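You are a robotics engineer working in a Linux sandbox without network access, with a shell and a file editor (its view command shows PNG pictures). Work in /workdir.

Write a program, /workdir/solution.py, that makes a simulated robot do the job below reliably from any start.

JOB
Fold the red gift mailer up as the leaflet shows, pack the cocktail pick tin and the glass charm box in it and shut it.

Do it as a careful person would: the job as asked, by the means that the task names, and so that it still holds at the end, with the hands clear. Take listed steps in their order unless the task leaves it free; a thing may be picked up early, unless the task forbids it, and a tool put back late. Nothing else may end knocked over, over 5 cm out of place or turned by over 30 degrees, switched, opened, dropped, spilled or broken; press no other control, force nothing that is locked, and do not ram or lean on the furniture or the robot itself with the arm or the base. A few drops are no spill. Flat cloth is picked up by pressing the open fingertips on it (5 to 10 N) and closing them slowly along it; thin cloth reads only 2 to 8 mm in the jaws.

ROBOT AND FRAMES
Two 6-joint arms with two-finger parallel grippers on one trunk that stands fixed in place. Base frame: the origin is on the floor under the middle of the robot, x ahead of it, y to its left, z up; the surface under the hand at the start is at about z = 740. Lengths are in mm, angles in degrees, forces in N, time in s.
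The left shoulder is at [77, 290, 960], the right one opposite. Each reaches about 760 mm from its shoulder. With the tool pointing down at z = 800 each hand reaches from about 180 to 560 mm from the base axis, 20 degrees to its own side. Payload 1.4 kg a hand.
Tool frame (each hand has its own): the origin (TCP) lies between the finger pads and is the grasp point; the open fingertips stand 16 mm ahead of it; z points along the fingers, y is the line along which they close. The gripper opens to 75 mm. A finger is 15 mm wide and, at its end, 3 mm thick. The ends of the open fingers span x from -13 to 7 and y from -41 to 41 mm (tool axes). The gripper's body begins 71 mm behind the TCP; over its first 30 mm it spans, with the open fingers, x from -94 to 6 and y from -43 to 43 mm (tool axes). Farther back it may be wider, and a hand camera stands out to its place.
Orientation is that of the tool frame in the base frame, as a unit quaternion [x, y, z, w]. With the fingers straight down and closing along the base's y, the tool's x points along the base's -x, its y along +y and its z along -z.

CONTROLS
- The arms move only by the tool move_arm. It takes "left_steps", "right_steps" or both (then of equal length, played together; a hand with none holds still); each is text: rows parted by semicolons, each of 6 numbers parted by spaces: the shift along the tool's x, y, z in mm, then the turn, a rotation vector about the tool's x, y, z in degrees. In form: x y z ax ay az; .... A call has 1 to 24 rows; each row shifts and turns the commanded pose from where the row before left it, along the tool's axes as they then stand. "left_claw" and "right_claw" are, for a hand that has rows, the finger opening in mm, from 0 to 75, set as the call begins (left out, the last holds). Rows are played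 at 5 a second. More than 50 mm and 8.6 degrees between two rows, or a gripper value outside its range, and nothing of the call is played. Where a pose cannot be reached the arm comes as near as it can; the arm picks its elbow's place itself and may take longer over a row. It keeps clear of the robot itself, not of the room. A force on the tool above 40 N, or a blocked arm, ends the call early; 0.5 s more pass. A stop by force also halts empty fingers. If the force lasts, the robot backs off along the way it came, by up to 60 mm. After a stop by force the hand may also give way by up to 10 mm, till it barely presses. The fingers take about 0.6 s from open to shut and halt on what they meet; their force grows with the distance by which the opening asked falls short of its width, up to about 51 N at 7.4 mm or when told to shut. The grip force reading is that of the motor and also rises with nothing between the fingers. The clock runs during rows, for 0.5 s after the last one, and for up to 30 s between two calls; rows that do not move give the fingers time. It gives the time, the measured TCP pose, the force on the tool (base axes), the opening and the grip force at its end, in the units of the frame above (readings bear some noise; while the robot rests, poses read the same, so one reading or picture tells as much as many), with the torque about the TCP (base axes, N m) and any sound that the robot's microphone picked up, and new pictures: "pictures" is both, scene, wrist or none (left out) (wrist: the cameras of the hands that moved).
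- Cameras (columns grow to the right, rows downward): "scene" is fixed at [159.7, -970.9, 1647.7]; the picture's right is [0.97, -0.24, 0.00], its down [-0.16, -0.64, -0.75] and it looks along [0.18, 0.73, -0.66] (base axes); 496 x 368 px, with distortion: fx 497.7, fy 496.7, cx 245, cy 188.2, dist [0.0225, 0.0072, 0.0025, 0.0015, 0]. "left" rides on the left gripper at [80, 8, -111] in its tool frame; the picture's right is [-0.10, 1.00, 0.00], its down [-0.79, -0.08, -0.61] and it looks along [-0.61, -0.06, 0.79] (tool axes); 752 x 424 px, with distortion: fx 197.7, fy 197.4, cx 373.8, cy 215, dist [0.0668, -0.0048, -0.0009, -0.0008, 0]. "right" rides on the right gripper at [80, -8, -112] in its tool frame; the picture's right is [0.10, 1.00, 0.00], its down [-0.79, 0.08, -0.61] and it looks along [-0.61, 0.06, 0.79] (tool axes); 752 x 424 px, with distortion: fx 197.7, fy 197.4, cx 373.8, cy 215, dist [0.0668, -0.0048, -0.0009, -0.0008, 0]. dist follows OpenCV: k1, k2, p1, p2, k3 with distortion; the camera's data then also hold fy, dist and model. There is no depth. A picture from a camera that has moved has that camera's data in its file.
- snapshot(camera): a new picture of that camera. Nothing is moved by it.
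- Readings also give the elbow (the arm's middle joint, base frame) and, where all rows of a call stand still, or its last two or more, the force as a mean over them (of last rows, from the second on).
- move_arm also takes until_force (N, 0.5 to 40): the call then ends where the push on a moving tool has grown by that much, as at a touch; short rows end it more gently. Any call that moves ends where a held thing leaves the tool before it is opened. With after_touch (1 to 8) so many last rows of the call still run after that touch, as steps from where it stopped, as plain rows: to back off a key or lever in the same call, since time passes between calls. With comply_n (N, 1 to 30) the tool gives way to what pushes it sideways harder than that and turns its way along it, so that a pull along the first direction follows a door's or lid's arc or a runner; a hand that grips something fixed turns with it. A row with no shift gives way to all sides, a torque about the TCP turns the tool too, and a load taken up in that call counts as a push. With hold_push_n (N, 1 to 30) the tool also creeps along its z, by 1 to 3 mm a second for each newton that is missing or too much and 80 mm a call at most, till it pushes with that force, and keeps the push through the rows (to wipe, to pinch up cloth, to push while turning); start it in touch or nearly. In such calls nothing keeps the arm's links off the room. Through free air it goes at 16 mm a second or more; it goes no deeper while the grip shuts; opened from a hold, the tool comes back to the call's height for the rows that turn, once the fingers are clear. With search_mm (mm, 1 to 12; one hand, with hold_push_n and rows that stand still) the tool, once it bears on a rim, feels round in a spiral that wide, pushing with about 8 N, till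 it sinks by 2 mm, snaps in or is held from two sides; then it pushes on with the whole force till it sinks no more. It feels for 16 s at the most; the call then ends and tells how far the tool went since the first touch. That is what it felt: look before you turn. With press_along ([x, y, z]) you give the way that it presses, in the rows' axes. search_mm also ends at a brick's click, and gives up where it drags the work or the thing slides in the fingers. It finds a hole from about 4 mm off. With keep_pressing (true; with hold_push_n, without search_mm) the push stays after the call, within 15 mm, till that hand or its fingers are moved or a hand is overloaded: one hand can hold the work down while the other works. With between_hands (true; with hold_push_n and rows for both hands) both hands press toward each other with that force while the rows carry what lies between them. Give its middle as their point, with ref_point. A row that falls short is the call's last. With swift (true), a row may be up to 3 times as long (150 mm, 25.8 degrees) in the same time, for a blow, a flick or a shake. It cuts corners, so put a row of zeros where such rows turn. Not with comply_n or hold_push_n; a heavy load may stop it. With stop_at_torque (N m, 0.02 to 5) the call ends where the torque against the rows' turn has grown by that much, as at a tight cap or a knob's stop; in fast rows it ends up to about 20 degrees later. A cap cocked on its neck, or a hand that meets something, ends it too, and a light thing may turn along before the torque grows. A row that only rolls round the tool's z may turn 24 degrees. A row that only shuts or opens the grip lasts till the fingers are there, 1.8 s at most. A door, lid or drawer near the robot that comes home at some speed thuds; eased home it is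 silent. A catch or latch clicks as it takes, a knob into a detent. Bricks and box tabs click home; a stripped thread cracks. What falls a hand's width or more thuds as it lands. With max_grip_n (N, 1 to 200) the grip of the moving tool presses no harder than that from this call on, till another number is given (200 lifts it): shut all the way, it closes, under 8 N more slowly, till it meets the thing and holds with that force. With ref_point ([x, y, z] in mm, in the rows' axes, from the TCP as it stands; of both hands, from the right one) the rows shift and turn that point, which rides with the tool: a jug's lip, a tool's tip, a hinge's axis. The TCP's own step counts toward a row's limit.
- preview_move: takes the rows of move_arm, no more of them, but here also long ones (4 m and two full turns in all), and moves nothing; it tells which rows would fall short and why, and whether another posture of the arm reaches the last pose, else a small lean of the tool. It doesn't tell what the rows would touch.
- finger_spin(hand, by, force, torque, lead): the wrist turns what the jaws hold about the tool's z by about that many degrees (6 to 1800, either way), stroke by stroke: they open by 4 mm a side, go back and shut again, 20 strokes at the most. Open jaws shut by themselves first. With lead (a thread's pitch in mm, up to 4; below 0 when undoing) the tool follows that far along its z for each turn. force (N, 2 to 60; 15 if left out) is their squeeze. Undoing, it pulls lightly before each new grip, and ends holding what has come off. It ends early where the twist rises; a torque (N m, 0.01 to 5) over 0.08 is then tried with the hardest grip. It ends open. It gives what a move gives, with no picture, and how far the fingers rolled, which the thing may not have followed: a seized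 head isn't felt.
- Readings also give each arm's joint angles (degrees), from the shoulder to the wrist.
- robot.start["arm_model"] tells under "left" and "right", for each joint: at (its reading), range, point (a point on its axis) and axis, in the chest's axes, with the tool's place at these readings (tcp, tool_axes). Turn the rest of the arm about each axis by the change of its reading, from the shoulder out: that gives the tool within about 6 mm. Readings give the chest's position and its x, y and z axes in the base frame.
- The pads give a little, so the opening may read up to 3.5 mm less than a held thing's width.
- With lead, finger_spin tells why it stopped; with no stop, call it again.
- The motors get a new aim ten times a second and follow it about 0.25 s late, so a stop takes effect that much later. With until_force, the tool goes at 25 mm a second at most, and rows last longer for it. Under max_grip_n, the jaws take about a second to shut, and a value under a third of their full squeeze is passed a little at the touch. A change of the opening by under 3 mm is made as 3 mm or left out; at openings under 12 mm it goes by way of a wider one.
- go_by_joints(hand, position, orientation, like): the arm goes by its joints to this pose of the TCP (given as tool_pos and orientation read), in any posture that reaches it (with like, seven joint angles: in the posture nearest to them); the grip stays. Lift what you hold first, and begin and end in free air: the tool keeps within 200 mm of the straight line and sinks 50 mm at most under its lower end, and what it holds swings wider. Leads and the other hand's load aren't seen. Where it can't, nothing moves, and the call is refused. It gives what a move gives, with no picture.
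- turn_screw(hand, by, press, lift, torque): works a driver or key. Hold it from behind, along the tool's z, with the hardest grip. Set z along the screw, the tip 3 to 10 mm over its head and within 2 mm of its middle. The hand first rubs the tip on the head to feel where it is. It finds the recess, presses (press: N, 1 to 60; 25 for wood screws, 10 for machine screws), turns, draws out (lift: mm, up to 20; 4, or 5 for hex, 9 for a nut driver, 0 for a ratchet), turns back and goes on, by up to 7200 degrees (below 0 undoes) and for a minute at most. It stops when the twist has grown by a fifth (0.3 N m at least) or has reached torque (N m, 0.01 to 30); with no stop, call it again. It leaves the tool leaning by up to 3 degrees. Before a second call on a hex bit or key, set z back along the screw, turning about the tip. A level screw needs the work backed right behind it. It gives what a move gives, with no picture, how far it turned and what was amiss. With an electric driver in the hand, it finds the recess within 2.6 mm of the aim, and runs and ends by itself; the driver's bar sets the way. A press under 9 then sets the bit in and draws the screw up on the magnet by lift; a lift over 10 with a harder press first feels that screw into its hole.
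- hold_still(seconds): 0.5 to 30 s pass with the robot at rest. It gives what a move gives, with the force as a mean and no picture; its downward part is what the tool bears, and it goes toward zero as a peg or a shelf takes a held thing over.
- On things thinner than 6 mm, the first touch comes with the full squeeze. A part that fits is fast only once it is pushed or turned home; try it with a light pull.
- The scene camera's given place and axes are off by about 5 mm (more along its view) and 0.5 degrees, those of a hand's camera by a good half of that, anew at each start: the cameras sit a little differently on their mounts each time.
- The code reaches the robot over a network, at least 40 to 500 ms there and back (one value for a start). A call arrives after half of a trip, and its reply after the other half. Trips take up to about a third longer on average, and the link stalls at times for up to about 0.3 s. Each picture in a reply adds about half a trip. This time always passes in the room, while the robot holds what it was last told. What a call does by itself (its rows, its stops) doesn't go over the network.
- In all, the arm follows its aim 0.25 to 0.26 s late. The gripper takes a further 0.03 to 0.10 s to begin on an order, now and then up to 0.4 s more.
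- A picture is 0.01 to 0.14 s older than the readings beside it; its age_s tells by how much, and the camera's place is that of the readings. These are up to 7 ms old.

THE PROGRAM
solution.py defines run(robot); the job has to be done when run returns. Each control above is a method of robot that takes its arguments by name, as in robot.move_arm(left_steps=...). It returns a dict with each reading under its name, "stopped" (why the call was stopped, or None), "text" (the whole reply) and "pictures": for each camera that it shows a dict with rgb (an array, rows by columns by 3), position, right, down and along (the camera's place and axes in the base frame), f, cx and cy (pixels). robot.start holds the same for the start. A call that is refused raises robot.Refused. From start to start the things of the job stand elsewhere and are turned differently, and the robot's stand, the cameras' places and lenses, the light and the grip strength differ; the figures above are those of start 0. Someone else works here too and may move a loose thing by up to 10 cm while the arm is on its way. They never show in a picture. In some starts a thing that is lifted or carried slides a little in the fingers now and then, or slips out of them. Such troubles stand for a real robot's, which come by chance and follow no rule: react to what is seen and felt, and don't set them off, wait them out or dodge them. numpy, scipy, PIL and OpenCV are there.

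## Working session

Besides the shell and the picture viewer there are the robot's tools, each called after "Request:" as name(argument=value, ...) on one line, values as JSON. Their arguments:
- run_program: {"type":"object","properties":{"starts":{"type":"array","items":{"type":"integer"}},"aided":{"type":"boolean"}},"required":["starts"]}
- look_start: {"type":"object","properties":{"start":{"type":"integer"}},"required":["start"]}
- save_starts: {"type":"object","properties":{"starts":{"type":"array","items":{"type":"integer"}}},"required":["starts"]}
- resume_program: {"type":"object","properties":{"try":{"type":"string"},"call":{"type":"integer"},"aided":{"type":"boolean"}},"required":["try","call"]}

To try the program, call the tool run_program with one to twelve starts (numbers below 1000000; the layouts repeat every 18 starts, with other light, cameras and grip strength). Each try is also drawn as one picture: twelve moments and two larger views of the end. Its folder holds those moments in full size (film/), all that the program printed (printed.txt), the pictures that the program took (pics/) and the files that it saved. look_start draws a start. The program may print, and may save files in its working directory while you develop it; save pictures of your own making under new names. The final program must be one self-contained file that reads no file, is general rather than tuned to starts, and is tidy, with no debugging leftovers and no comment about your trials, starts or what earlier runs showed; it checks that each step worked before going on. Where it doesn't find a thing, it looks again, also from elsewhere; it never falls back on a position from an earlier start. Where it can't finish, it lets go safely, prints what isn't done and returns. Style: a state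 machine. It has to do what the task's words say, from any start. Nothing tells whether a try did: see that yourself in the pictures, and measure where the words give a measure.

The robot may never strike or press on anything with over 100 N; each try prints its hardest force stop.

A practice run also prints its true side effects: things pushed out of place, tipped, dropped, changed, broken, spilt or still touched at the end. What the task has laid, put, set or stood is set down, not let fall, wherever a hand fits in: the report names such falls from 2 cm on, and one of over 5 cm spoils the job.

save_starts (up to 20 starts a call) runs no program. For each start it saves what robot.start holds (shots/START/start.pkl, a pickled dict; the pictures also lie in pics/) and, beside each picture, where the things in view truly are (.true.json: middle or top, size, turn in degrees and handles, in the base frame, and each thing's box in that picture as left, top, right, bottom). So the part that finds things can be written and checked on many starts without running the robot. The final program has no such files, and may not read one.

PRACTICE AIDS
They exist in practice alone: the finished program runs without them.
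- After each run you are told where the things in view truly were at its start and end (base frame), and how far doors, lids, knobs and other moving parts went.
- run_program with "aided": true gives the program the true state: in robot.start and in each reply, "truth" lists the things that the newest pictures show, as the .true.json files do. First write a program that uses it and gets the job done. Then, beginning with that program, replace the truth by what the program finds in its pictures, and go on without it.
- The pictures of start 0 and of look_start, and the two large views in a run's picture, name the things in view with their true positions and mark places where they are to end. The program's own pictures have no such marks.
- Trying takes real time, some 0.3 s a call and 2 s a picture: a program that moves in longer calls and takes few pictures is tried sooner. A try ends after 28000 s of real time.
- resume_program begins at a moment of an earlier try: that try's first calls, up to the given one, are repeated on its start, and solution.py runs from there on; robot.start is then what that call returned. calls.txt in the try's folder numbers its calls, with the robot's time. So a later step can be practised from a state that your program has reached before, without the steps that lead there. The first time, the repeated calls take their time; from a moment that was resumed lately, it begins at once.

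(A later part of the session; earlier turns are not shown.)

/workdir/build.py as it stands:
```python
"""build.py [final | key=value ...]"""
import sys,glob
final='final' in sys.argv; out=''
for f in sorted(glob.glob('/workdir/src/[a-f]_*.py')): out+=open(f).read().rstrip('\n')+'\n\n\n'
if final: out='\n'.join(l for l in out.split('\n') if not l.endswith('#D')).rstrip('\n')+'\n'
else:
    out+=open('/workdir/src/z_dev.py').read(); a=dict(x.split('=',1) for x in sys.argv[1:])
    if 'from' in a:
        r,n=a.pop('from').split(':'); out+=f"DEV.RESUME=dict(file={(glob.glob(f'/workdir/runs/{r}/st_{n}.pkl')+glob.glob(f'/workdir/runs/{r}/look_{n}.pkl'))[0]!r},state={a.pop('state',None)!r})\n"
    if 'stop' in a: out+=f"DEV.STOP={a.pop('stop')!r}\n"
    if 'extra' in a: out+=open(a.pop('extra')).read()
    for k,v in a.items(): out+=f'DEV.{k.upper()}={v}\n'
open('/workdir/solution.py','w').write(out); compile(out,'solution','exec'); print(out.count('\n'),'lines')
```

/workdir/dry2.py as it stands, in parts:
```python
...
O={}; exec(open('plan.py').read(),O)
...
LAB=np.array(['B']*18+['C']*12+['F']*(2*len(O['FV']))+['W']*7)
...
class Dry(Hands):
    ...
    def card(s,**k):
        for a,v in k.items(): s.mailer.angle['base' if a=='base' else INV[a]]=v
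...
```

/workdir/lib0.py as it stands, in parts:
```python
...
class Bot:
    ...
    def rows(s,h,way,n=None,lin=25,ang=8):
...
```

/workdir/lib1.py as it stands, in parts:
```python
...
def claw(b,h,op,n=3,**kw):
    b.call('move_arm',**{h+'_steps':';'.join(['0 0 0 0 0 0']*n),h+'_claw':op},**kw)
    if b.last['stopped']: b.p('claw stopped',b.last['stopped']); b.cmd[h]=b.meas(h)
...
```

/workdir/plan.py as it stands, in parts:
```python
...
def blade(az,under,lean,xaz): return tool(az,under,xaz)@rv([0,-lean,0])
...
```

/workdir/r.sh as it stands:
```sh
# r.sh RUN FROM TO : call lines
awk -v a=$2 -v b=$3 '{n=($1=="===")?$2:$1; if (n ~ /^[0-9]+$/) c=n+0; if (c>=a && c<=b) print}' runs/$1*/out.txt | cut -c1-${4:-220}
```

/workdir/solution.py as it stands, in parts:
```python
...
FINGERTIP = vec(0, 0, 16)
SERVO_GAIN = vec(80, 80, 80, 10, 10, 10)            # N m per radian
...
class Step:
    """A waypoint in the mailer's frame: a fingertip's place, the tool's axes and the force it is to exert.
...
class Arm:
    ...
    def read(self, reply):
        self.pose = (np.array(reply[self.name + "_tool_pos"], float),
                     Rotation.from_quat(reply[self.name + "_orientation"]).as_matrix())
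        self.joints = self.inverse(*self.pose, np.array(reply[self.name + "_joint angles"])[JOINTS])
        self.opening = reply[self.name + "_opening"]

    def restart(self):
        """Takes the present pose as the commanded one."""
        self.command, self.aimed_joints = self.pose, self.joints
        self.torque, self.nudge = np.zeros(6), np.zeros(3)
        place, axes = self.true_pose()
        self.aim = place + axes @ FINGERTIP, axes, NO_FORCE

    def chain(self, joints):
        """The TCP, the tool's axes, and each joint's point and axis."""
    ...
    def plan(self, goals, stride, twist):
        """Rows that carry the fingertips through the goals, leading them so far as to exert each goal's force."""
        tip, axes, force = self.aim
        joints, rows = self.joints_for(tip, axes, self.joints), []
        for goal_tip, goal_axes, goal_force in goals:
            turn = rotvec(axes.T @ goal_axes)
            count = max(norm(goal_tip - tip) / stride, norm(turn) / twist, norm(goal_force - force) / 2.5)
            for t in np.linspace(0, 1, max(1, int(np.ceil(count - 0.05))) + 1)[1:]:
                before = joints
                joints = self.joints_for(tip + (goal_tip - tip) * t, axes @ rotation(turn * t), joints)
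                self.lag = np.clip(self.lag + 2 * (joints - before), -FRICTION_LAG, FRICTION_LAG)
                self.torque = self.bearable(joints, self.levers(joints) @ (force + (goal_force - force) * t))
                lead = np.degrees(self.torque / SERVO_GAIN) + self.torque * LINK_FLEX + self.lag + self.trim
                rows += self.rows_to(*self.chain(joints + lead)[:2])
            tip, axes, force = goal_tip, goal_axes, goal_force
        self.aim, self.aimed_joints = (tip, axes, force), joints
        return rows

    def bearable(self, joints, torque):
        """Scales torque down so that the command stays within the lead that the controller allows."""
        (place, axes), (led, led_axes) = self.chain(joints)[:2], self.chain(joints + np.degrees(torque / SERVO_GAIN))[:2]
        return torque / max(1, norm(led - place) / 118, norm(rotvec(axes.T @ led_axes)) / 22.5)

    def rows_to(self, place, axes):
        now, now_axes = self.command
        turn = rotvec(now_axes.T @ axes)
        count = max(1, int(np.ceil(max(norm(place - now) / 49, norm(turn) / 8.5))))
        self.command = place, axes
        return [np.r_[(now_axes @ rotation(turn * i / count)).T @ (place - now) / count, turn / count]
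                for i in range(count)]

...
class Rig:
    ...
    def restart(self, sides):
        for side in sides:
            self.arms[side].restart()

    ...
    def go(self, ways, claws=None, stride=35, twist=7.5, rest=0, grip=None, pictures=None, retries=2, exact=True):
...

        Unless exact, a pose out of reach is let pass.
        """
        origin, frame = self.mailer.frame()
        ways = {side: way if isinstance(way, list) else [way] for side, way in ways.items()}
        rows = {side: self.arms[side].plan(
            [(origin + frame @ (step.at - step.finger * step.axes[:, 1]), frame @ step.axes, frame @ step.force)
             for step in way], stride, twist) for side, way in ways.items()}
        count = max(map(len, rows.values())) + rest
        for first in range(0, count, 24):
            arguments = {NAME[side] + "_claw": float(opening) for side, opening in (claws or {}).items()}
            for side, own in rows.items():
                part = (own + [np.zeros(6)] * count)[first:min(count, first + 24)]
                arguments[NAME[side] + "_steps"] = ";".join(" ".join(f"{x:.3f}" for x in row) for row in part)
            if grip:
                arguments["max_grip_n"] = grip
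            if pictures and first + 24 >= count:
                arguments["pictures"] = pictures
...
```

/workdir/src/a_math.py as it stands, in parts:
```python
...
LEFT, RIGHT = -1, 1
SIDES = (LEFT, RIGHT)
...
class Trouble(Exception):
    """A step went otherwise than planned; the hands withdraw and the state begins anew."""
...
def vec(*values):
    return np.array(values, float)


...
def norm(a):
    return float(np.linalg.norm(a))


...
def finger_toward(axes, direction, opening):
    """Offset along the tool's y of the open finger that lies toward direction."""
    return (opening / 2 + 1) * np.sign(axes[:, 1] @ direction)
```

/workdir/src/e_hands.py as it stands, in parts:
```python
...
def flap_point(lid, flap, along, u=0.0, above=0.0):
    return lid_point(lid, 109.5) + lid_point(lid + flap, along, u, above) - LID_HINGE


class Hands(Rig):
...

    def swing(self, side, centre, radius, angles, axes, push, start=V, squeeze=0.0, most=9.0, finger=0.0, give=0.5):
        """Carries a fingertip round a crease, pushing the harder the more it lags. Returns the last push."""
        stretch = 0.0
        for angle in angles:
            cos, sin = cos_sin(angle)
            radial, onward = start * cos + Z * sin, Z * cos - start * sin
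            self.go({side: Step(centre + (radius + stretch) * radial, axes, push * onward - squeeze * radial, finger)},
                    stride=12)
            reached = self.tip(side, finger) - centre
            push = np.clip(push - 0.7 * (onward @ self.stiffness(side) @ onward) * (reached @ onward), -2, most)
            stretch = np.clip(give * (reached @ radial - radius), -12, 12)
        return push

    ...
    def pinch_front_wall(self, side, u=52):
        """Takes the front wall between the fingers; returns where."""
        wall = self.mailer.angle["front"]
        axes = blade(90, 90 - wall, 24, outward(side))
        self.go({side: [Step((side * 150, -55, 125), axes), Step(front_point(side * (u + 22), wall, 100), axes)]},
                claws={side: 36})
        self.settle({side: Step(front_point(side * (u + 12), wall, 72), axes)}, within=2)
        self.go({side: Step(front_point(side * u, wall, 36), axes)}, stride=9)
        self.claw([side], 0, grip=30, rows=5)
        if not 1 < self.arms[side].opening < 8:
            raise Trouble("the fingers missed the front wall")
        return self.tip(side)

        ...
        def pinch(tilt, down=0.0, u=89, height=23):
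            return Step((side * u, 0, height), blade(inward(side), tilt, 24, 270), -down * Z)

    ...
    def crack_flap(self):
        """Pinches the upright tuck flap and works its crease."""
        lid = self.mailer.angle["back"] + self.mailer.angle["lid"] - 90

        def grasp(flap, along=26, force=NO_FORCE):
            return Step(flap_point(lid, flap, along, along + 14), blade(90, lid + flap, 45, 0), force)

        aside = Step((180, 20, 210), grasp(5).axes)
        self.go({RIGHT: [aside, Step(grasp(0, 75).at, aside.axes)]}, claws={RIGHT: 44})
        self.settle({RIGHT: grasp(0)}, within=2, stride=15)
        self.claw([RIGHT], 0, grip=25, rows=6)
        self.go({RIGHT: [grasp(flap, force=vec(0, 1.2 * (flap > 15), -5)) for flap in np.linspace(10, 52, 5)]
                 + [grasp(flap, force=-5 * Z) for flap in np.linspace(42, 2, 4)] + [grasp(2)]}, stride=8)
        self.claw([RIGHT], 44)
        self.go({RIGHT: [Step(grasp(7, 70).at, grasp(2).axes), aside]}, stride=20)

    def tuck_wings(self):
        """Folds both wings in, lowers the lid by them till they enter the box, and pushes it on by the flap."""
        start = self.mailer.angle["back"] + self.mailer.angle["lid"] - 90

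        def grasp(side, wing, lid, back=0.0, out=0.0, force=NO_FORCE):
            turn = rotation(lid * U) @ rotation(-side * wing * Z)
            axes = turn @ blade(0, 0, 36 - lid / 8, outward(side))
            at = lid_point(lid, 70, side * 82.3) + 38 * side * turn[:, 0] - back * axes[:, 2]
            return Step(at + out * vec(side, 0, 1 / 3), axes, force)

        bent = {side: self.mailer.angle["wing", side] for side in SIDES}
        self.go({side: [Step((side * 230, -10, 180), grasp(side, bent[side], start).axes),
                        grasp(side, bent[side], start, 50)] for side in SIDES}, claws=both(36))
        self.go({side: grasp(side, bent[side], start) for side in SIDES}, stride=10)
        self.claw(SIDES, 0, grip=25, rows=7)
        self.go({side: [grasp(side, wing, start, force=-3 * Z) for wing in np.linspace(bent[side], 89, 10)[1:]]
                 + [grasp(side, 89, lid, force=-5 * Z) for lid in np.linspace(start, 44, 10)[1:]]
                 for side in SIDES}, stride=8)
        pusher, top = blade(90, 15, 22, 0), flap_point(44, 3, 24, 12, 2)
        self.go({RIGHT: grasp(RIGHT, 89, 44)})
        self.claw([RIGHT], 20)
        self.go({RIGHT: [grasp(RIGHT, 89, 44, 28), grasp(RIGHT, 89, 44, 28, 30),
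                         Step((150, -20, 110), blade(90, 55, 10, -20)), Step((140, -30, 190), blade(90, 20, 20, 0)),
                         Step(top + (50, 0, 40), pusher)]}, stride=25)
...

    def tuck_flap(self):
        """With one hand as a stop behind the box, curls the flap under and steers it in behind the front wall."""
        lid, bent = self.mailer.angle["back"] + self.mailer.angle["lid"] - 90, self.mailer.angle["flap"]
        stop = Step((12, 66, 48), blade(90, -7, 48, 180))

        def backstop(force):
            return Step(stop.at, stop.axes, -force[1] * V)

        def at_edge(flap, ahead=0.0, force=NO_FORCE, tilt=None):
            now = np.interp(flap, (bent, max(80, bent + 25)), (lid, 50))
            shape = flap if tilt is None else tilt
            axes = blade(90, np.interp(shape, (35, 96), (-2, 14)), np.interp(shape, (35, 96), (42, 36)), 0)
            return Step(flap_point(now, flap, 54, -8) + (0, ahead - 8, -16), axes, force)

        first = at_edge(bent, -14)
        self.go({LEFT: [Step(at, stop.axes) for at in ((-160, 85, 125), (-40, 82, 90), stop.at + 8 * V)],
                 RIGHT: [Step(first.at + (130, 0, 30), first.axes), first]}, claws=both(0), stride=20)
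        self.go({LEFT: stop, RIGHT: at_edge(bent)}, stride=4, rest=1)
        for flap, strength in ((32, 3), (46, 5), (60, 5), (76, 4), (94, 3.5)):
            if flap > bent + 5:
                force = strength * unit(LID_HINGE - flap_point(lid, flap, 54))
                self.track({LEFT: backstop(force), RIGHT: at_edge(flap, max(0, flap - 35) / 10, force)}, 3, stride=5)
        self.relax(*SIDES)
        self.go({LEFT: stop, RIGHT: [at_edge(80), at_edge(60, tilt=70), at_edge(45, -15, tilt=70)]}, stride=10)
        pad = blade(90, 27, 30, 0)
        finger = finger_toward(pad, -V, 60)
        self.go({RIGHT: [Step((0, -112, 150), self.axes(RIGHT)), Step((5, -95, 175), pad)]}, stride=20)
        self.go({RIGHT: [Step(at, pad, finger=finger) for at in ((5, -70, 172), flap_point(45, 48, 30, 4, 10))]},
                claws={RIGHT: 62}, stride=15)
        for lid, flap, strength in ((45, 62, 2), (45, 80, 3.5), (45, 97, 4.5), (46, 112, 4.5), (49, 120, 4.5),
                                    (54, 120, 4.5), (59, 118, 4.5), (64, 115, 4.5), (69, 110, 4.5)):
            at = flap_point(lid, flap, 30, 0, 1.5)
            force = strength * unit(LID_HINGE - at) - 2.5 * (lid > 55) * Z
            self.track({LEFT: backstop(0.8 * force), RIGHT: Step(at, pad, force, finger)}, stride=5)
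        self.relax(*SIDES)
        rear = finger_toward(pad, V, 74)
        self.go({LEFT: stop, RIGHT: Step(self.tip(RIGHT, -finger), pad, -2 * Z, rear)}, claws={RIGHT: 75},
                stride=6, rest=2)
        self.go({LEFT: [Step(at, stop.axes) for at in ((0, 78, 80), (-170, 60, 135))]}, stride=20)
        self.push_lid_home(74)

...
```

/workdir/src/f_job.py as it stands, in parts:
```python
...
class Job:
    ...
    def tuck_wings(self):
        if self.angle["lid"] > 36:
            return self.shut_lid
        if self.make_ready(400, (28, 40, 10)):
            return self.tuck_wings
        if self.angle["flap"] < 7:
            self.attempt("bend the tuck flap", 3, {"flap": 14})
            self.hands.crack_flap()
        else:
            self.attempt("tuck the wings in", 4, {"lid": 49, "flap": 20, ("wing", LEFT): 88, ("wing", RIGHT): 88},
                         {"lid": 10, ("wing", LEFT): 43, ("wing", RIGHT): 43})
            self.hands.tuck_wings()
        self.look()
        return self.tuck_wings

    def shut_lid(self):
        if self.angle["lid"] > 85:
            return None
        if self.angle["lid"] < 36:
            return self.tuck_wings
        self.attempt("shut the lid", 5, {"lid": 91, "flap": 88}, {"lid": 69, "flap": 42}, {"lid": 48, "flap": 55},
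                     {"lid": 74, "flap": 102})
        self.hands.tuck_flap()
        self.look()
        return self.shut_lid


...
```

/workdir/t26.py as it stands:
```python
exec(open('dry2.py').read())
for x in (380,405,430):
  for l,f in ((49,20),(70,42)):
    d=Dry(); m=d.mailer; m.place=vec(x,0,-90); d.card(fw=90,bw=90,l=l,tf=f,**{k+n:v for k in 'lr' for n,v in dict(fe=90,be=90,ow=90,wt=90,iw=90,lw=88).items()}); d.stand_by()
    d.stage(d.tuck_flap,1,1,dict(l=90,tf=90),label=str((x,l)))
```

```bash
cd /workdir; sed -n 1,40p plan.py | cut -c1-240 | grep -v "^import" | head -24; cat > t27.py <<'EOF'
exec(open('dry2.py').read())
H=O['Hand']
def ap(stop,sax,pad,op,states=((46,112),(49,120),(54,120),(59,118),(64,115),(69,110)),u=0,v=False):
    a=H('left',vec(*stop),sax,0,0,vec(0,-4,0),X=405); o=[]
    f=finger_toward(pad,-V,op-2)
    for l,fl in states:
        b=H('right',flap_point(l,fl,30,u,1.5)-f*pad[:,1],pad,op,0,vec(0,4,-2),X=405)
        D=np.linalg.norm(a.c[:,None]-b.c[None],axis=2)-a.r[:,None]-b.r; i,j=np.unravel_index(D.argmin(),D.shape); o.append('%.0f'%D.min()+('(%s%s)'%(LAB[i],LAB[j]) if v else ''))
    if v: print(a.c[i],a.r[i],b.c[j],b.r[j])
    return ' '.join(o)+' jm %.0f %.0f'%(a.jm,b.jm)
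print(ap((12,66,48),blade(90,-7,48,180),blade(90,27,30,0),62,v=True))
for tilt,lean in ((-7,48),(-15,48),(-20,48),(-7,56),(-15,56),(-15,40)):
  for plean,op in ((30,62),(38,62),(45,62),(38,54)):
    print(tilt,lean,plean,op,ap((12,66,48),blade(90,tilt,lean,180),blade(90,27,plean,0),op))
EOF
python3 t27.py
```

```text
exec(open('lib1.py').read()); exec(open('model.py').read())
_st=pickle.load(open('shots/10/start.pkl','rb')); ARM={h:Arm(_st['arm_model'][h],A(0,0,960)) for h in SIDES}
CX=np.load('colx.npy')
def seg(a,b,n): a,b=np.array(a,float),np.array(b,float); return [a+(b-a)*t for t in np.linspace(0,1,n)]
def parts(x):
    F=seg([x[0],1.5,14,2.5],[x[1],x[2],-58,4],7)+seg([-6,1.5,14,2.5],[x[3],x[4],-30,4],4)+seg([x[3],x[4],-30,4],[x[5],x[2],x[6],5],5)[1:]+seg([x[1],x[2],-58,4],[x[5],x[2],x[6],5],5)[1:-1]
    T=[]
    for yy in (-x[7],0,x[7]): T+=seg([x[8],yy,x[9],x[10]],[x[11],yy,x[9],x[10]],4)
    T+=seg([-44,0,-110,x[12]],[-44,0,-150,x[12]],3)+seg([10,0,x[13],x[14]],[60,0,x[15],x[14]],3)
    for yy in (-x[16],x[16]): T+=[[x[17],yy+8,x[18],x[19]],[x[20],yy+8,x[21],x[19]]]
    return np.array(F),np.array(T)
FC,TC=parts(CX)
# visual shape, for clearance to the card and the table
FV=np.array(seg([3,1.5,13,2],[3,23,-58,3],9)+seg([-5,1.5,13,2],[-40,13,-28,3],6)+seg([-40,13,-28,3],[-90,23,-56,3],6)[1:]+seg([3,23,-58,3],[-90,23,-58,3],6)[1:-1]+seg([3,2,0,2],[3,2,-58,2],7)+seg([-15,2,0,2],[-42,2,-30,2],4)[1:]+seg([-42,2,
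TV=np.array([p for yy in (-35,0,35) for p in seg([-86,yy,-80,9],[-2,yy,-80,9],5)]+seg([-44,0,-110,31],[-44,0,-150,31],3)+seg([10,0,-105,9],[60,0,-122,9],4)+[[x,y+8,z,11] for y in(-11,11) for x,z in ((72,-120),(90,-108),(85,-134),(100,-124))
class Hand:
    def __init__(s,h,u,R,op=0,y=0,F=(0,0,0),X=385,yaw=-90,Y=0):
        Q=rv([0,0,yaw]); o=A(X,Y,740); a=ARM[h]; Rw=Q@R; tip=o+Q@(np.array(u,float)-R[:,1]*y); s.h=h
        q,s.e=a.ik(tip-Rw@TIP,Rw,a.at); t,Rr,P,Ax=a.fk(q,True); qc=q+np.degrees(np.cross(Ax,tip-P)@(Q@np.array(F,float))/1000/KP)-a.sag(q)
        s.q=qc; s.jm=a.margin(qc).min() if s.e<.5 else -50; s.j=a.margin(qc).argmin()+1; sg=1 if h=='left' else -1
        def sph(q,Fp,Tp):
            p,R,P,Ax=a.fk(q,True); L=CX[22:30]; loc=np.vstack([Tp[:,:3]*[1,sg,1]]+[(Fp[:,:3]+[0,op/2,0])*[1,k,1] for k in (1,-1)])
            w=p+R@A(-44,0,-166.4); d=unit(P[4]-w); ex=[w,w+d*L[5],(w+d*L[5]+P[3])/2,P[3]]+[P[3]+(P[2]-P[3])*t for t in (.15,.3,.5)]
            return np.vstack([loc@R.T+p,ex]),np.r_[Tp[:,3],Fp[:,3],Fp[:,3],L[0],L[1],L[2],L[4]+2,L[3],L[3],L[3]]
[442.5  -9.1 850.5] 4.0 [433.9  -9.4 854.1] 2.5
-3(FF) -3(FF) -4(FF) -1(FF) -2(BF) 3(FF) jm 41 51
-7 48 30 62 -3 -3 -4 -1 -2 3 jm 41 51
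-7 48 38 62 -2 -2 -4 -1 -1 2 jm 41 45
-7 48 45 62 -2 -2 -3 -2 -1 1 jm 41 41
-7 48 38 54 -0 -4 0 1 7 8 jm 41 45
-15 48 30 62 6 2 6 8 11 12 jm 38 51
-15 48 38 62 6 4 6 7 10 11 jm 38 45
-15 48 45 62 6 2 5 6 9 10 jm 38 41
-15 48 38 54 12 9 11 13 15 18 jm 38 45
-20 48 30 62 14 12 15 16 17 19 jm 33 51
-20 48 38 62 14 12 14 14 15 18 jm 33 45
-20 48 45 62 14 10 12 13 14 17 jm 33 41
-20 48 38 54 21 18 18 21 21 25 jm 33 45
-7 56 30 62 -0 -5 -3 1 4 7 jm 33 51
-7 56 38 62 -1 -7 1 -0 4 7 jm 33 45
-7 56 45 62 -1 -5 0 -0 3 7 jm 33 41
-7 56 38 54 2 1 3 7 9 12 jm 33 45
-15 56 30 62 10 9 10 12 14 15 jm 31 51
-15 56 38 62 10 9 10 11 14 15 jm 31 45
-15 56 45 62 11 9 10 11 14 14 jm 31 41
-15 56 38 54 16 13 15 17 18 21 jm 31 45
-15 40 30 62 5 4 4 6 12 13 jm 30 51
-15 40 38 62 3 0 4 6 10 11 jm 30 45
-15 40 45 62 2 -2 4 6 8 10 jm 30 41
-15 40 38 54 8 7 9 13 15 18 jm 30 45
```

```bash
cd /workdir; python3 - <<'EOF'
p='src/e_hands.py'; s=open(p).read()
def rep(a,b):
    global s
    assert a in s,a
    s=s.replace(a,b,1)
rep('stop = Step((12, 66, 48), blade(90, -7, 48, 180))','stop = Step((5, 63, 51), blade(90, -20, 48, 180))')
rep('finger = finger_toward(pad, -V, 60)','finger = finger_toward(pad, -V, 56)')
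rep('claws={RIGHT: 62}, stride=15)','claws={RIGHT: 58}, stride=15)')
open(p,'w').write(s)
EOF
python3 t26.py | sed 's/tuck_flap//' | cut -c1-100 | awk '/##/{printf "\n%s",$0; next}{printf " |%s",$0}' | sed 's/  */ /g'; python3 build.py from=083_start13:444
```

```text
## (380, 49) | 0/25 :577 lJ4=5@8/18 | 13/25 :595 apart=19@2/2 | 14/25 :595 apart=15@2/2 | 15/25 :595 apart=15@2/2 | 16/25 :595 apart=15@0/2 | 19/25 :598 apart=17@0/2 | 20/25 :600 lJ4=7@11/11 | 24/25 lift:290<push_lid_home:612 rF:l=3@0/10 | 25/25 stand_by:35 lJ4=7@0/11
## (380, 70) | 0/23 :577 lJ4=5@8/18 | 11/23 :595 apart=19@2/2 | 12/23 :595 apart=15@2/2 | 13/23 :595 apart=15@2/2 | 14/23 :595 apart=15@0/2 | 17/23 :598 apart=17@0/2 | 18/23 :600 lJ4=7@11/11 | 22/23 lift:290<push_lid_home:612 rF:l=3@0/10 | 23/23 stand_by:35 lJ4=7@0/11
## (405, 49) | 0/25 :577 lJ4=-3@8/18 | 13/25 :595 apart=18@2/2 | 14/25 :595 apart=15@2/2 | 15/25 :595 apart=15@2/2 | 16/25 :595 apart=15@0/2 | 19/25 :598 apart=17@0/2 | 20/25 :600 lJ4=2@11/11 | 24/25 lift:290<push_lid_home:612 rF:l=3@0/10 | 25/25 stand_by:35 lJ4=2@0/11
## (405, 70) | 0/23 :577 lJ4=-3@8/18 | 11/23 :595 apart=18@2/2 | 12/23 :595 apart=15@2/2 | 13/23 :595 apart=15@2/2 | 14/23 :595 apart=15@0/2 | 17/23 :598 apart=17@0/2 | 18/23 :600 lJ4=2@11/11 | 22/23 lift:290<push_lid_home:612 rF:l=3@0/10 | 23/23 stand_by:35 lJ4=2@0/11
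## (430, 49) | 0/25 :577 lJ4=-50@9/19 | 13/25 :595 apart=18@2/2 | 14/25 :595 apart=14@2/2 | 15/25 :595 apart=14@2/2 | 16/25 :595 apart=14@0/2 | 19/25 :598 apart=17@0/2 | 20/25 :600 lJ4=-7@11/11 | 24/25 lift:290<push_lid_home:612 rF:l=3@0/10 | 25/25 stand_by:35 lJ4=-7@0/11
## (430, 70) | 0/23 :577 lJ4=-50@9/19 | 11/23 :595 apart=18@2/2 | 12/23 :595 apart=14@2/2 | 13/23 :595 apart=14@2/2 | 14/23 :595 apart=14@0/2 | 17/23 :598 apart=17@0/2 | 18/23 :600 lJ4=-7@11/11 | 22/23 lift:290<push_lid_home:612 rF:l=3@0/10 | 23/23 stand_by:35 lJ4=-7@0/111843 lines
```

Request:
resume_program(try="083_start13", call=444, aided=true)

```text
start 13: the program ran to its end; ended at 969 s after 22 calls; force stops 0; side effects: none; picture: runs/085_start13/film.png
truly, at the start (base frame, mm): red gift mailer middle [347.0, -16.0, 741.0], turned -71.0 degrees; cocktail pick tin middle [508.0, 275.0, 749.0], turned 148.0 degrees; red gift mailer inside top [350.0, -15.0, 743.0], turned -71.0 degrees; glass charm box middle [484.0, -308.0, 750.0], turned 47.0 degrees; red gift mailer left outer wall middle [306.0, 102.0, 741.0], turned to -0.0 degrees (shut 90.0, open 0.0); red gift mailer left wall top middle [295.0, 135.0, 741.0], turned to 0.0 degrees (shut 90.0, open 0.0); red gift mailer right front ear middle [302.0, -153.0, 741.0], turned to -0.0 degrees (shut 90.0, open 0.0); red gift mailer left inner wall middle [284.0, 168.0, 741.0], turned to 0.0 degrees (shut 90.0, open 0.0); red gift mailer right outer wall middle [387.0, -134.0, 741.0], turned to -0.0 degrees (shut 90.0, open 0.0); red gift mailer left back ear middle [391.0, 121.0, 741.0], turned to 0.0 degrees (shut 90.0, open 0.0); red gift mailer front wall middle [263.0, -44.0, 741.0], turned to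 0.0 degrees (shut 90.0, open 0.0); red gift mailer right wall top middle [398.0, -167.0, 741.0], turned to 0.0 degrees (shut 90.0, open 0.0); red gift mailer left front ear middle [227.0, 65.0, 741.0], turned to -0.0 degrees (shut 90.0, open 0.0); red gift mailer right inner wall middle [409.0, -200.0, 741.0], turned to 0.0 degrees (shut 90.0, open 0.0); red gift mailer right back ear middle [466.0, -97.0, 741.0], turned to 0.0 degrees (shut 90.0, open 0.0); red gift mailer back wall middle [430.0, 12.0, 741.0], turned to -0.0 degrees (shut 90.0, open 0.0)
truly, at the end (base frame, mm): red gift mailer middle [417.0, -5.0, 741.0], turned -93.0 degrees; glass charm box middle [423.0, -3.0, 771.0], turned 88.0 degrees; red gift mailer right lid wing middle [412.0, -88.0, 823.0], turned to 88.0 degrees (shut 90.0, open 0.0); red gift mailer right wall top middle [413.0, -95.0, 805.0], turned to 81.4 degrees (shut 90.0, open 0.0); red gift mailer left lid wing middle [419.0, 78.0, 823.0], turned to 88.0 degrees (shut 90.0, open 0.0); red gift mailer left wall top middle [421.0, 85.0, 805.0], turned to 80.7 degrees (shut 90.0, open 0.0); red gift mailer right outer wall middle [413.0, -99.0, 773.0], turned to 89.6 degrees (shut 90.0, open 0.0); red gift mailer right inner wall middle [413.0, -92.0, 775.0], turned to 97.9 degrees (shut 90.0, open 0.0); red gift mailer left outer wall middle [421.0, 88.0, 773.0], turned to 89.6 degrees (shut 90.0, open 0.0); red gift mailer left inner wall middle [421.0, 81.0, 775.0], turned to 98.6 degrees (shut 90.0, open 0.0); red gift mailer tuck flap middle [363.0, -3.0, 886.0], turned to 20.4 degrees (shut 90.0, open 0.0); red gift mailer lid middle [431.0, -6.0, 840.0], turned to 48.0 degrees (shut 90.0, open 0.0); red gift mailer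 front wall middle [360.0, -3.0, 773.0], turned to 89.4 degrees (shut 90.0, open 0.0); door lever middle [89.0, 622.0, 1021.0], turned to -0.0 degrees (shut 0.0, open 40.0)
truly, parts that move: red gift mailer left outer wall turns from 90 (shut) to 0 (open) degrees: -0 at the start, -0 to 89.6 on the way, 89.6 at the end; red gift mailer left wall top turns from 90 (shut) to 0 (open) degrees: 0 at the start, 0 to 80.7 on the way, 80.7 at the end; red gift mailer right front ear turns from 90 (shut) to 0 (open) degrees: -0 at the start, -0 to -0 on the way, -0 at the end; red gift mailer left inner wall turns from 90 (shut) to 0 (open) degrees: 0 at the start, 0 to 98.6 on the way, 98.6 at the end; red gift mailer right outer wall turns from 90 (shut) to 0 (open) degrees: -0 at the start, -0 to 89.6 on the way, 89.6 at the end; red gift mailer left back ear turns from 90 (shut) to 0 (open) degrees: 0 at the start, 0 to 0 on the way, 0 at the end; red gift mailer front wall turns from 90 (shut) to 0 (open) degrees: 0 at the start, 0 to 89.4 on the way, 89.4 at the end; red gift mailer right wall top turns from 90 (shut) to 0 (open) degrees: 0 at the start, 0 to 81.4 on the way, 81.4 at the end
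shut_lid: a pose was out of reach
shut_lid: a pose was out of reach
shut_lid: a pose was out of reach
shut_lid: a pose was out of reach
shut_lid: a pose was out of reach
Not done: could not shut the lid (state shut_lid; the steps after it are not done either).
```

```bash
cd /workdir; sh r.sh 085 444 475 150 | sed 's/tuck_flap//; s/ lfe=.*//'
```

```text
=== 444 shut_lid t=918 real=0 [410.4   2.  -91.1] fw=89 bw=91 l=48 tf=20
445 :1408 L(-160 98 120)e(-165 27 69)o0 R(147 -85 165)e(155 15 28)o0 fw=89 l=48 tf=20 low=90 lwt=81 liw=99 llw=88 row=90 rwt=81 riw=98 rlw=88
446 withdraw:877 L(-155 102 117)e(5 4 -3)o20 R(145 -84 165)e(-2 1 0)o20 M(7 7 y-2)
447 withdraw:885 L(-158 105 119)e(42 -2 -24)o20 R(158 -82 183)e(-42 2 -12)o20 M(7 7 y-2) >> ['left hand out of reach, approached as far as the arm can
448 stand_by:866 L(-248 -62 171)e(-5 -17 21)o75 R(249 -32 155)e(2 4 5)o75 M(7 7 y-2)
  LOOK True est fw=92 bw=91 l=49 tf=21 err [-5.9  6.7  1.8] rlw=83/88 
=== 448 shut_lid t=926 real=8 [411.1   1.7 -91.2] fw=89 bw=91 l=48 tf=20
449 :1408 L(-166 96 120)e(-171 25 69)o0 R(146 -85 170)e(154 15 34)o0 M(7 6 y-2) >> ['left hand out of reach, approached as far as the arm can
450 withdraw:877 L(-162 89 114)e(4 -7 -6)o20 R(143 -82 170)e(-2 3 0)o20 M(7 6 y-2)
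451 withdraw:885 L(-165 92 114)e(35 -3 -26)o20 R(157 -82 187)e(-43 1 -12)o20 M(7 6 y-2) >> ['left hand out of reach, approached as far as the arm can:
452 stand_by:866 L(-245 -66 172)e(-2 -20 22)o75 R(249 -30 155)e(2 6 5)o75 M(7 6 y-2)
  LOOK True est fw=92 bw=91 l=49 tf=21 err [-6.1  6.8  1.7] rlw=83/88 
=== 452 shut_lid t=935 real=17 [410.9   1.8 -91.3] fw=89 bw=91 l=48 tf=20
453 :1408 L(-167 98 122)e(-172 27 71)o0 R(146 -83 171)e(154 17 35)o0 M(7 6 y-2) >> ['left hand out of reach, approached as far as the arm can
454 withdraw:877 L(-163 97 118)e(4 -1 -4)o20 R(144 -80 171)e(-2 3 0)o20 M(7 6 y-2)
455 withdraw:885 L(-166 98 117)e(34 -3 -28)o20 R(159 -80 188)e(-41 0 -13)o20 M(7 6 y-2) >> ['left hand out of reach, approached as far as the arm can:
456 stand_by:866 L(-245 -70 173)e(-2 -23 23)o74 R(247 -31 155)e(1 5 5)o75 M(7 6 y-2)
  LOOK True est fw=91 bw=91 l=49 tf=21 err [-5.9  6.8  1.7] rlw=83/88 
=== 456 shut_lid t=944 real=26 [411.1   1.8 -91.3] fw=89 bw=91 l=48 tf=20
457 :1408 L(-165 97 118)e(-170 26 67)o0 R(131 -91 171)e(139 9 35)o0 M(7 6 y-2) >> ['left hand out of reach, approached as far as the arm can:
458 withdraw:877 L(-161 95 113)e(4 -2 -4)o20 R(130 -88 171)e(-1 3 0)o20 M(7 6 y-2)
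459 withdraw:885 L(-164 98 115)e(36 -2 -25)o20 R(145 -87 189)e(-55 2 -12)o20 M(7 6 y-2) >> ['left hand out of reach, approached as far as the arm can:
460 stand_by:866 L(-246 -69 172)e(-3 -23 22)o75 R(247 -30 155)e(1 5 5)o75 M(7 6 y-2)
  LOOK True est fw=91 bw=91 l=49 tf=21 err [-5.8  6.8  1.8] rlw=83/88 
=== 460 shut_lid t=954 real=34 [411.2   1.8 -91.2] fw=89 bw=91 l=48 tf=20
461 :1408 L(-166 99 119)e(-171 28 68)o0 R(133 -93 172)e(141 7 36)o0 M(7 6 y-2) >> ['left hand out of reach, approached as far as the arm can:
462 withdraw:877 L(-162 94 114)e(4 -6 -6)o20 R(131 -91 172)e(-2 2 0)o20 M(7 6 y-2)
463 withdraw:885 L(-166 99 116)e(34 0 -25)o20 R(145 -89 190)e(-55 2 -12)o20 M(7 6 y-2) >> ['left hand out of reach, approached as far as the arm can: 
464 stand_by:866 L(-245 -69 173)e(-2 -23 23)o75 R(248 -30 154)e(2 6 4)o74 M(7 6 y-2)
  LOOK True est fw=92 bw=91 l=49 tf=21 err [-5.8  6.7  1.8] rlw=83/88 
=== 464 shut_lid t=964 real=43 [411.2   1.7 -91.2] fw=89 bw=91 l=48 tf=20
465 withdraw:877 L(-248 -71 173)e(-3 -2 1)o75 R(250 -24 158)e(1 6 4)o74 M(7 6 y-2)
466 withdraw:885 L(-274 -68 209)e(-3 -1 2)o75 R(274 -18 195)e(1 5 4)o74 M(7 6 y-2)
```

```bash
cd /workdir; python3 - <<'EOF'
def rep(a,b):
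    global s
    assert a in s,a
    s=s.replace(a,b,1)
p='src/d_rig.py'; s=open(p).read()
rep('''                rows += self.rows_to(*self.chain(joints + lead)[:2])
''','''                rows += self.rows_to(*self.chain(np.clip(joints + lead, *(self.range + (2, -2)).T))[:2])
''')
rep('''        count = max(map(len, rows.values())) + rest
''','''        if exact and not all(self.arms[side].reaches_aim() for side in rows):
            self.restart(rows)
            raise Trouble("a pose is out of reach")
        count = max(map(len, rows.values())) + rest
''')
rep('''    def bearable(self''','''    def reaches_aim(self):
        """Tells whether the last waypoint lies within the joints' ranges, or all but."""
        joints = np.clip(self.aimed_joints + self.calibration[:6], *self.range.T)
        place, axes = self.chain(joints)[:2]
        return norm(place + axes @ FINGERTIP - self.aim[0]) < 30

    def bearable(self''')
rep('''        (place, axes), (led, led_axes) = self.chain(joints)[:2], self.chain(joints + np.degrees(torque / SERVO_GAIN))[:2]
''','''        place, axes = self.chain(joints)[:2]
        led, led_axes = self.chain(joints + np.degrees(torque / SERVO_GAIN))[:2]
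''')
open(p,'w').write(s)
p='src/e_hands.py'; s=open(p).read()
rep('''        stop = Step((5, 63, 51), blade(90, -20, 48, 180))
''','''        stop, upright = Step((5, 63, 51), blade(90, -20, 48, 180)), blade(90, -7, 48, 180)
''')
rep('''[Step(at, stop.axes) for at in ((-160, 85, 125), (-40, 82, 90), stop.at + 8 * V)],''',
'''[Step((-160, 85, 125), upright), Step((-40, 82, 90), upright), Step(stop.at + 10 * V, stop.axes)],''')
rep('''[Step(at, stop.axes) for at in ((0, 78, 80), (-170, 60, 135))]''','''[Step((0, 78, 80), stop.axes), Step((-170, 60, 135), upright)]''')
rep('''        self.claw(SIDES, 0, grip=25, rows=7)
''','''        self.pinch(SIDES, "a wing", 25)
''')
rep('''        self.claw([RIGHT], 0, grip=25, rows=6)
''','''        self.pinch([RIGHT], "the flap", 25)
''')
rep('''        self.claw([side], 0, grip=30, rows=5)
        if not 1 < self.arms[side].opening < 8:
            raise Trouble("the fingers missed the front wall")
''','''        self.pinch([side], "the front wall", 30)
''')
rep('''    def swing(self''','''    def pinch(self, sides, what, grip):
        """Shuts the fingers on a sheet of card."""
        self.claw(sides, 0, grip, rows=6)
        if not all(1 < self.arms[side].opening < 8 for side in sides):
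            raise Trouble(f"the fingers missed {what}")

    def swing(self''')
open(p,'w').write(s)
p='src/f_job.py'; s=open(p).read()
rep('''        if self.angle["lid"] > 36:
            return self.shut_lid
''','''        if self.wings_tucked():
            return self.shut_lid
''')
rep('''        if self.angle["lid"] < 36:
''','''        if not self.wings_tucked():
''')
rep('''    def tuck_wings(self):''','''    def wings_tucked(self):
        return self.angle["lid"] > 24 and min(self.angle["wing", side] for side in SIDES) > 70

    def tuck_wings(self):''')
open(p,'w').write(s)
EOF
grep -hE "claw:[0-9]+<(tuck_wings|crack_flap|raise_front|pinch_front)" runs/083_*/out.txt runs/079_start0/out.txt | grep -v "o2[0-9]\|o44" | awk '{split($2,a,"<"); o=""; for(i=3;i<=NF;i++) if ($i ~ /\)o[0-9]+/) {sub(/.*\)o/,"",$i); o=o" "$i}; print a[2],o}' | sort | uniq -c
python3 t26.py | sed 's/tuck_flap//' | cut -c1-100 | awk '/##/{printf "\n%s",$0; next}!/apart=1/{printf " |%s",$0}' | sed 's/  */ /g'; python3 build.py from=083_start13:444
```

```text
      1 crack_flap:1217  2
      2 crack_flap:1268  2
      1 pinch_front_wall:1031  2
      3 pinch_front_wall:1031  3
      4 pinch_front_wall:1054  0
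      2 pinch_front_wall:1054  2
      6 pinch_front_wall:1054  3
      1 pinch_front_wall:1054  4
      1 raise_front_wall:943  2
      4 raise_front_wall:965  2
      1 tuck_wings:1237  2 2
      2 tuck_wings:1288  2 2

## (380, 49) | 24/25 lift:300<push_lid_home:616 rF:l=3@0/10
## (380, 70) | 22/23 lift:300<push_lid_home:616 rF:l=3@0/10
## (405, 49) | 24/25 lift:300<push_lid_home:616 rF:l=3@0/10
## (405, 70) | 22/23 lift:300<push_lid_home:616 rF:l=3@0/10
## (430, 49) | 20/25 :604 lJ4=7@2/11 | 24/25 lift:300<push_lid_home:616 rF:l=3@0/10
## (430, 70) | 18/23 :604 lJ4=7@2/11 | 22/23 lift:300<push_lid_home:616 rF:l=3@0/101860 lines
```

```bash
cd /workdir && ls && wc -l src/* && head -c 600 solution.py
```

```text
avg.npy
build.py
cam.py
col0.py
col1.py
col2.py
colS.pkl
colx.npy
crop.py
dry.py
dry2.py
e1.py
e10.py
e11.py
e12.py
e13.py
e14.py
e15.py
e16.py
e17.py
e18.py
e19.py
e2.py
e20.py
e21.py
e22.py
e23.py
e24.py
e25.py
e26.py
e27.py
e28.py
e29.py
e3.py
e30.py
e31.py
e32.py
e33.py
e34.py
e35.py
e36.py
e37.py
e38.py
e39.py
e4.py
e40.py
e41.py
e42.py
e5.py
e6.py
e7.py
e8.py
e9.py
fit0.py
fit1.py
fits.pkl
geo0.py
h.py
kin.py
lastpics.py
lay.pkl
leaf.pkl
lg.py
lib0.py
lib1.py
model.py
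mont.py
o.sh
oo.sh
out.txt
pics
plan.py
r.sh
runs
s.sh
shots
solution.py
src
st.py
st_077.py
st_last.py
start0
t1.py
t10.py
t11.py
t12.py
t13.py
t14.py
t15.py
t16.py
t17.py
t18.py
t19.py
t2.py
t20.py
t21.py
t22.py
t23.py
t24.py
t25.py
t26.py
t27.py
t3.py
t30.py
t31.py
t32.py
t33.py
t4.py
t5.py
t6.py
t7.py
t8.py
t9.py
v
x1.py
x2.py
   92 src/a_math.py
  130 src/b_card.py
  245 src/c_vision.py
  372 src/d_rig.py
  616 src/e_hands.py
  310 src/f_job.py
   88 src/z_dev.py
 1853 total
"""Folds the red gift mailer, packs the tin and the charm box in it and shuts it.

The job is a state machine (class Job). Each state looks at the mailer, tests
whether its step is done, and either does the step or hands over to the next.
Lengths are in mm, angles in degrees, forces in N. Moves are laid out in the
mailer's frame: u to the right, v toward the lid, z up from the table.
"""
import collections
import copy
import itertools

import cv2
import numpy as np
from scipy.ndimage import map_coordinates
from scipy.spatial.transform import Rotation

TABLE = 740.0
LEFT, RIGHT = -1, 1
SIDES = 
```

Request:
resume_program(try="083_start13", call=444, aided=true)

```text
start 13: the program ran to its end; ended at 962 s after 26 calls; force stops 0; side effects: none; picture: runs/086_start13/film.png
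truly, at the start (base frame, mm): red gift mailer middle [347.0, -16.0, 741.0], turned -71.0 degrees; cocktail pick tin middle [508.0, 275.0, 749.0], turned 148.0 degrees; red gift mailer inside top [350.0, -15.0, 743.0], turned -71.0 degrees; glass charm box middle [484.0, -308.0, 750.0], turned 47.0 degrees; red gift mailer left outer wall middle [306.0, 102.0, 741.0], turned to -0.0 degrees (shut 90.0, open 0.0); red gift mailer left wall top middle [295.0, 135.0, 741.0], turned to 0.0 degrees (shut 90.0, open 0.0); red gift mailer right front ear middle [302.0, -153.0, 741.0], turned to -0.0 degrees (shut 90.0, open 0.0); red gift mailer left inner wall middle [284.0, 168.0, 741.0], turned to 0.0 degrees (shut 90.0, open 0.0); red gift mailer right outer wall middle [387.0, -134.0, 741.0], turned to -0.0 degrees (shut 90.0, open 0.0); red gift mailer left back ear middle [391.0, 121.0, 741.0], turned to 0.0 degrees (shut 90.0, open 0.0); red gift mailer front wall middle [263.0, -44.0, 741.0], turned to 0.0 degrees (shut 90.0, open 0.0); red gift mailer right wall top middle [398.0, -167.0, 741.0], turned to 0.0 degrees (shut 90.0, open 0.0); red gift mailer left front ear middle [227.0, 65.0, 741.0], turned to -0.0 degrees (shut 90.0, open 0.0); red gift mailer right inner wall middle [409.0, -200.0, 741.0], turned to 0.0 degrees (shut 90.0, open 0.0); red gift mailer right back ear middle [466.0, -97.0, 741.0], turned to 0.0 degrees (shut 90.0, open 0.0); red gift mailer back wall middle [430.0, 12.0, 741.0], turned to -0.0 degrees (shut 90.0, open 0.0)
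truly, at the end (base frame, mm): red gift mailer left wall top middle [411.0, 88.0, 805.0], turned to 80.7 degrees (shut 90.0, open 0.0); red gift mailer right wall top middle [412.0, -92.0, 805.0], turned to 81.4 degrees (shut 90.0, open 0.0); red gift mailer left outer wall middle [411.0, 92.0, 773.0], turned to 89.6 degrees (shut 90.0, open 0.0); red gift mailer left inner wall middle [411.0, 84.0, 775.0], turned to 98.6 degrees (shut 90.0, open 0.0); red gift mailer right outer wall middle [412.0, -95.0, 773.0], turned to 89.6 degrees (shut 90.0, open 0.0); red gift mailer right inner wall middle [412.0, -88.0, 775.0], turned to 97.9 degrees (shut 90.0, open 0.0); red gift mailer right lid wing middle [413.0, -84.0, 779.0], turned to 89.0 degrees (shut 90.0, open 0.0); red gift mailer lid middle [412.0, -2.0, 802.0], turned to 91.5 degrees (shut 90.0, open 0.0); red gift mailer front wall middle [355.0, -2.0, 773.0], turned to 89.3 degrees (shut 90.0, open 0.0); red gift mailer back wall middle [467.0, -1.0, 773.0], turned to 90.9 degrees (shut 90.0, open 0.0)
truly, parts that move: red gift mailer left outer wall turns from 90 (shut) to 0 (open) degrees: -0 at the start, -0 to 89.6 on the way, 89.6 at the end; red gift mailer left wall top turns from 90 (shut) to 0 (open) degrees: 0 at the start, 0 to 80.7 on the way, 80.7 at the end; red gift mailer right front ear turns from 90 (shut) to 0 (open) degrees: -0 at the start, -0 to -0 on the way, -0 at the end; red gift mailer left inner wall turns from 90 (shut) to 0 (open) degrees: 0 at the start, 0 to 98.6 on the way, 98.6 at the end; red gift mailer right outer wall turns from 90 (shut) to 0 (open) degrees: -0 at the start, -0 to 89.6 on the way, 89.6 at the end; red gift mailer left back ear turns from 90 (shut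) to 0 (open) degrees: 0 at the start, 0 to 0 on the way, 0 at the end; red gift mailer front wall turns from 90 (shut) to 0 (open) degrees: 0 at the start, 0 to 89.6 on the way, 89.3 at the end; red gift mailer right wall top turns from 90 (shut) to 0 (open) degrees: 0 at the start, 0 to 81.4 on the way, 81.4 at the end
The mailer is folded, packed and shut.
```

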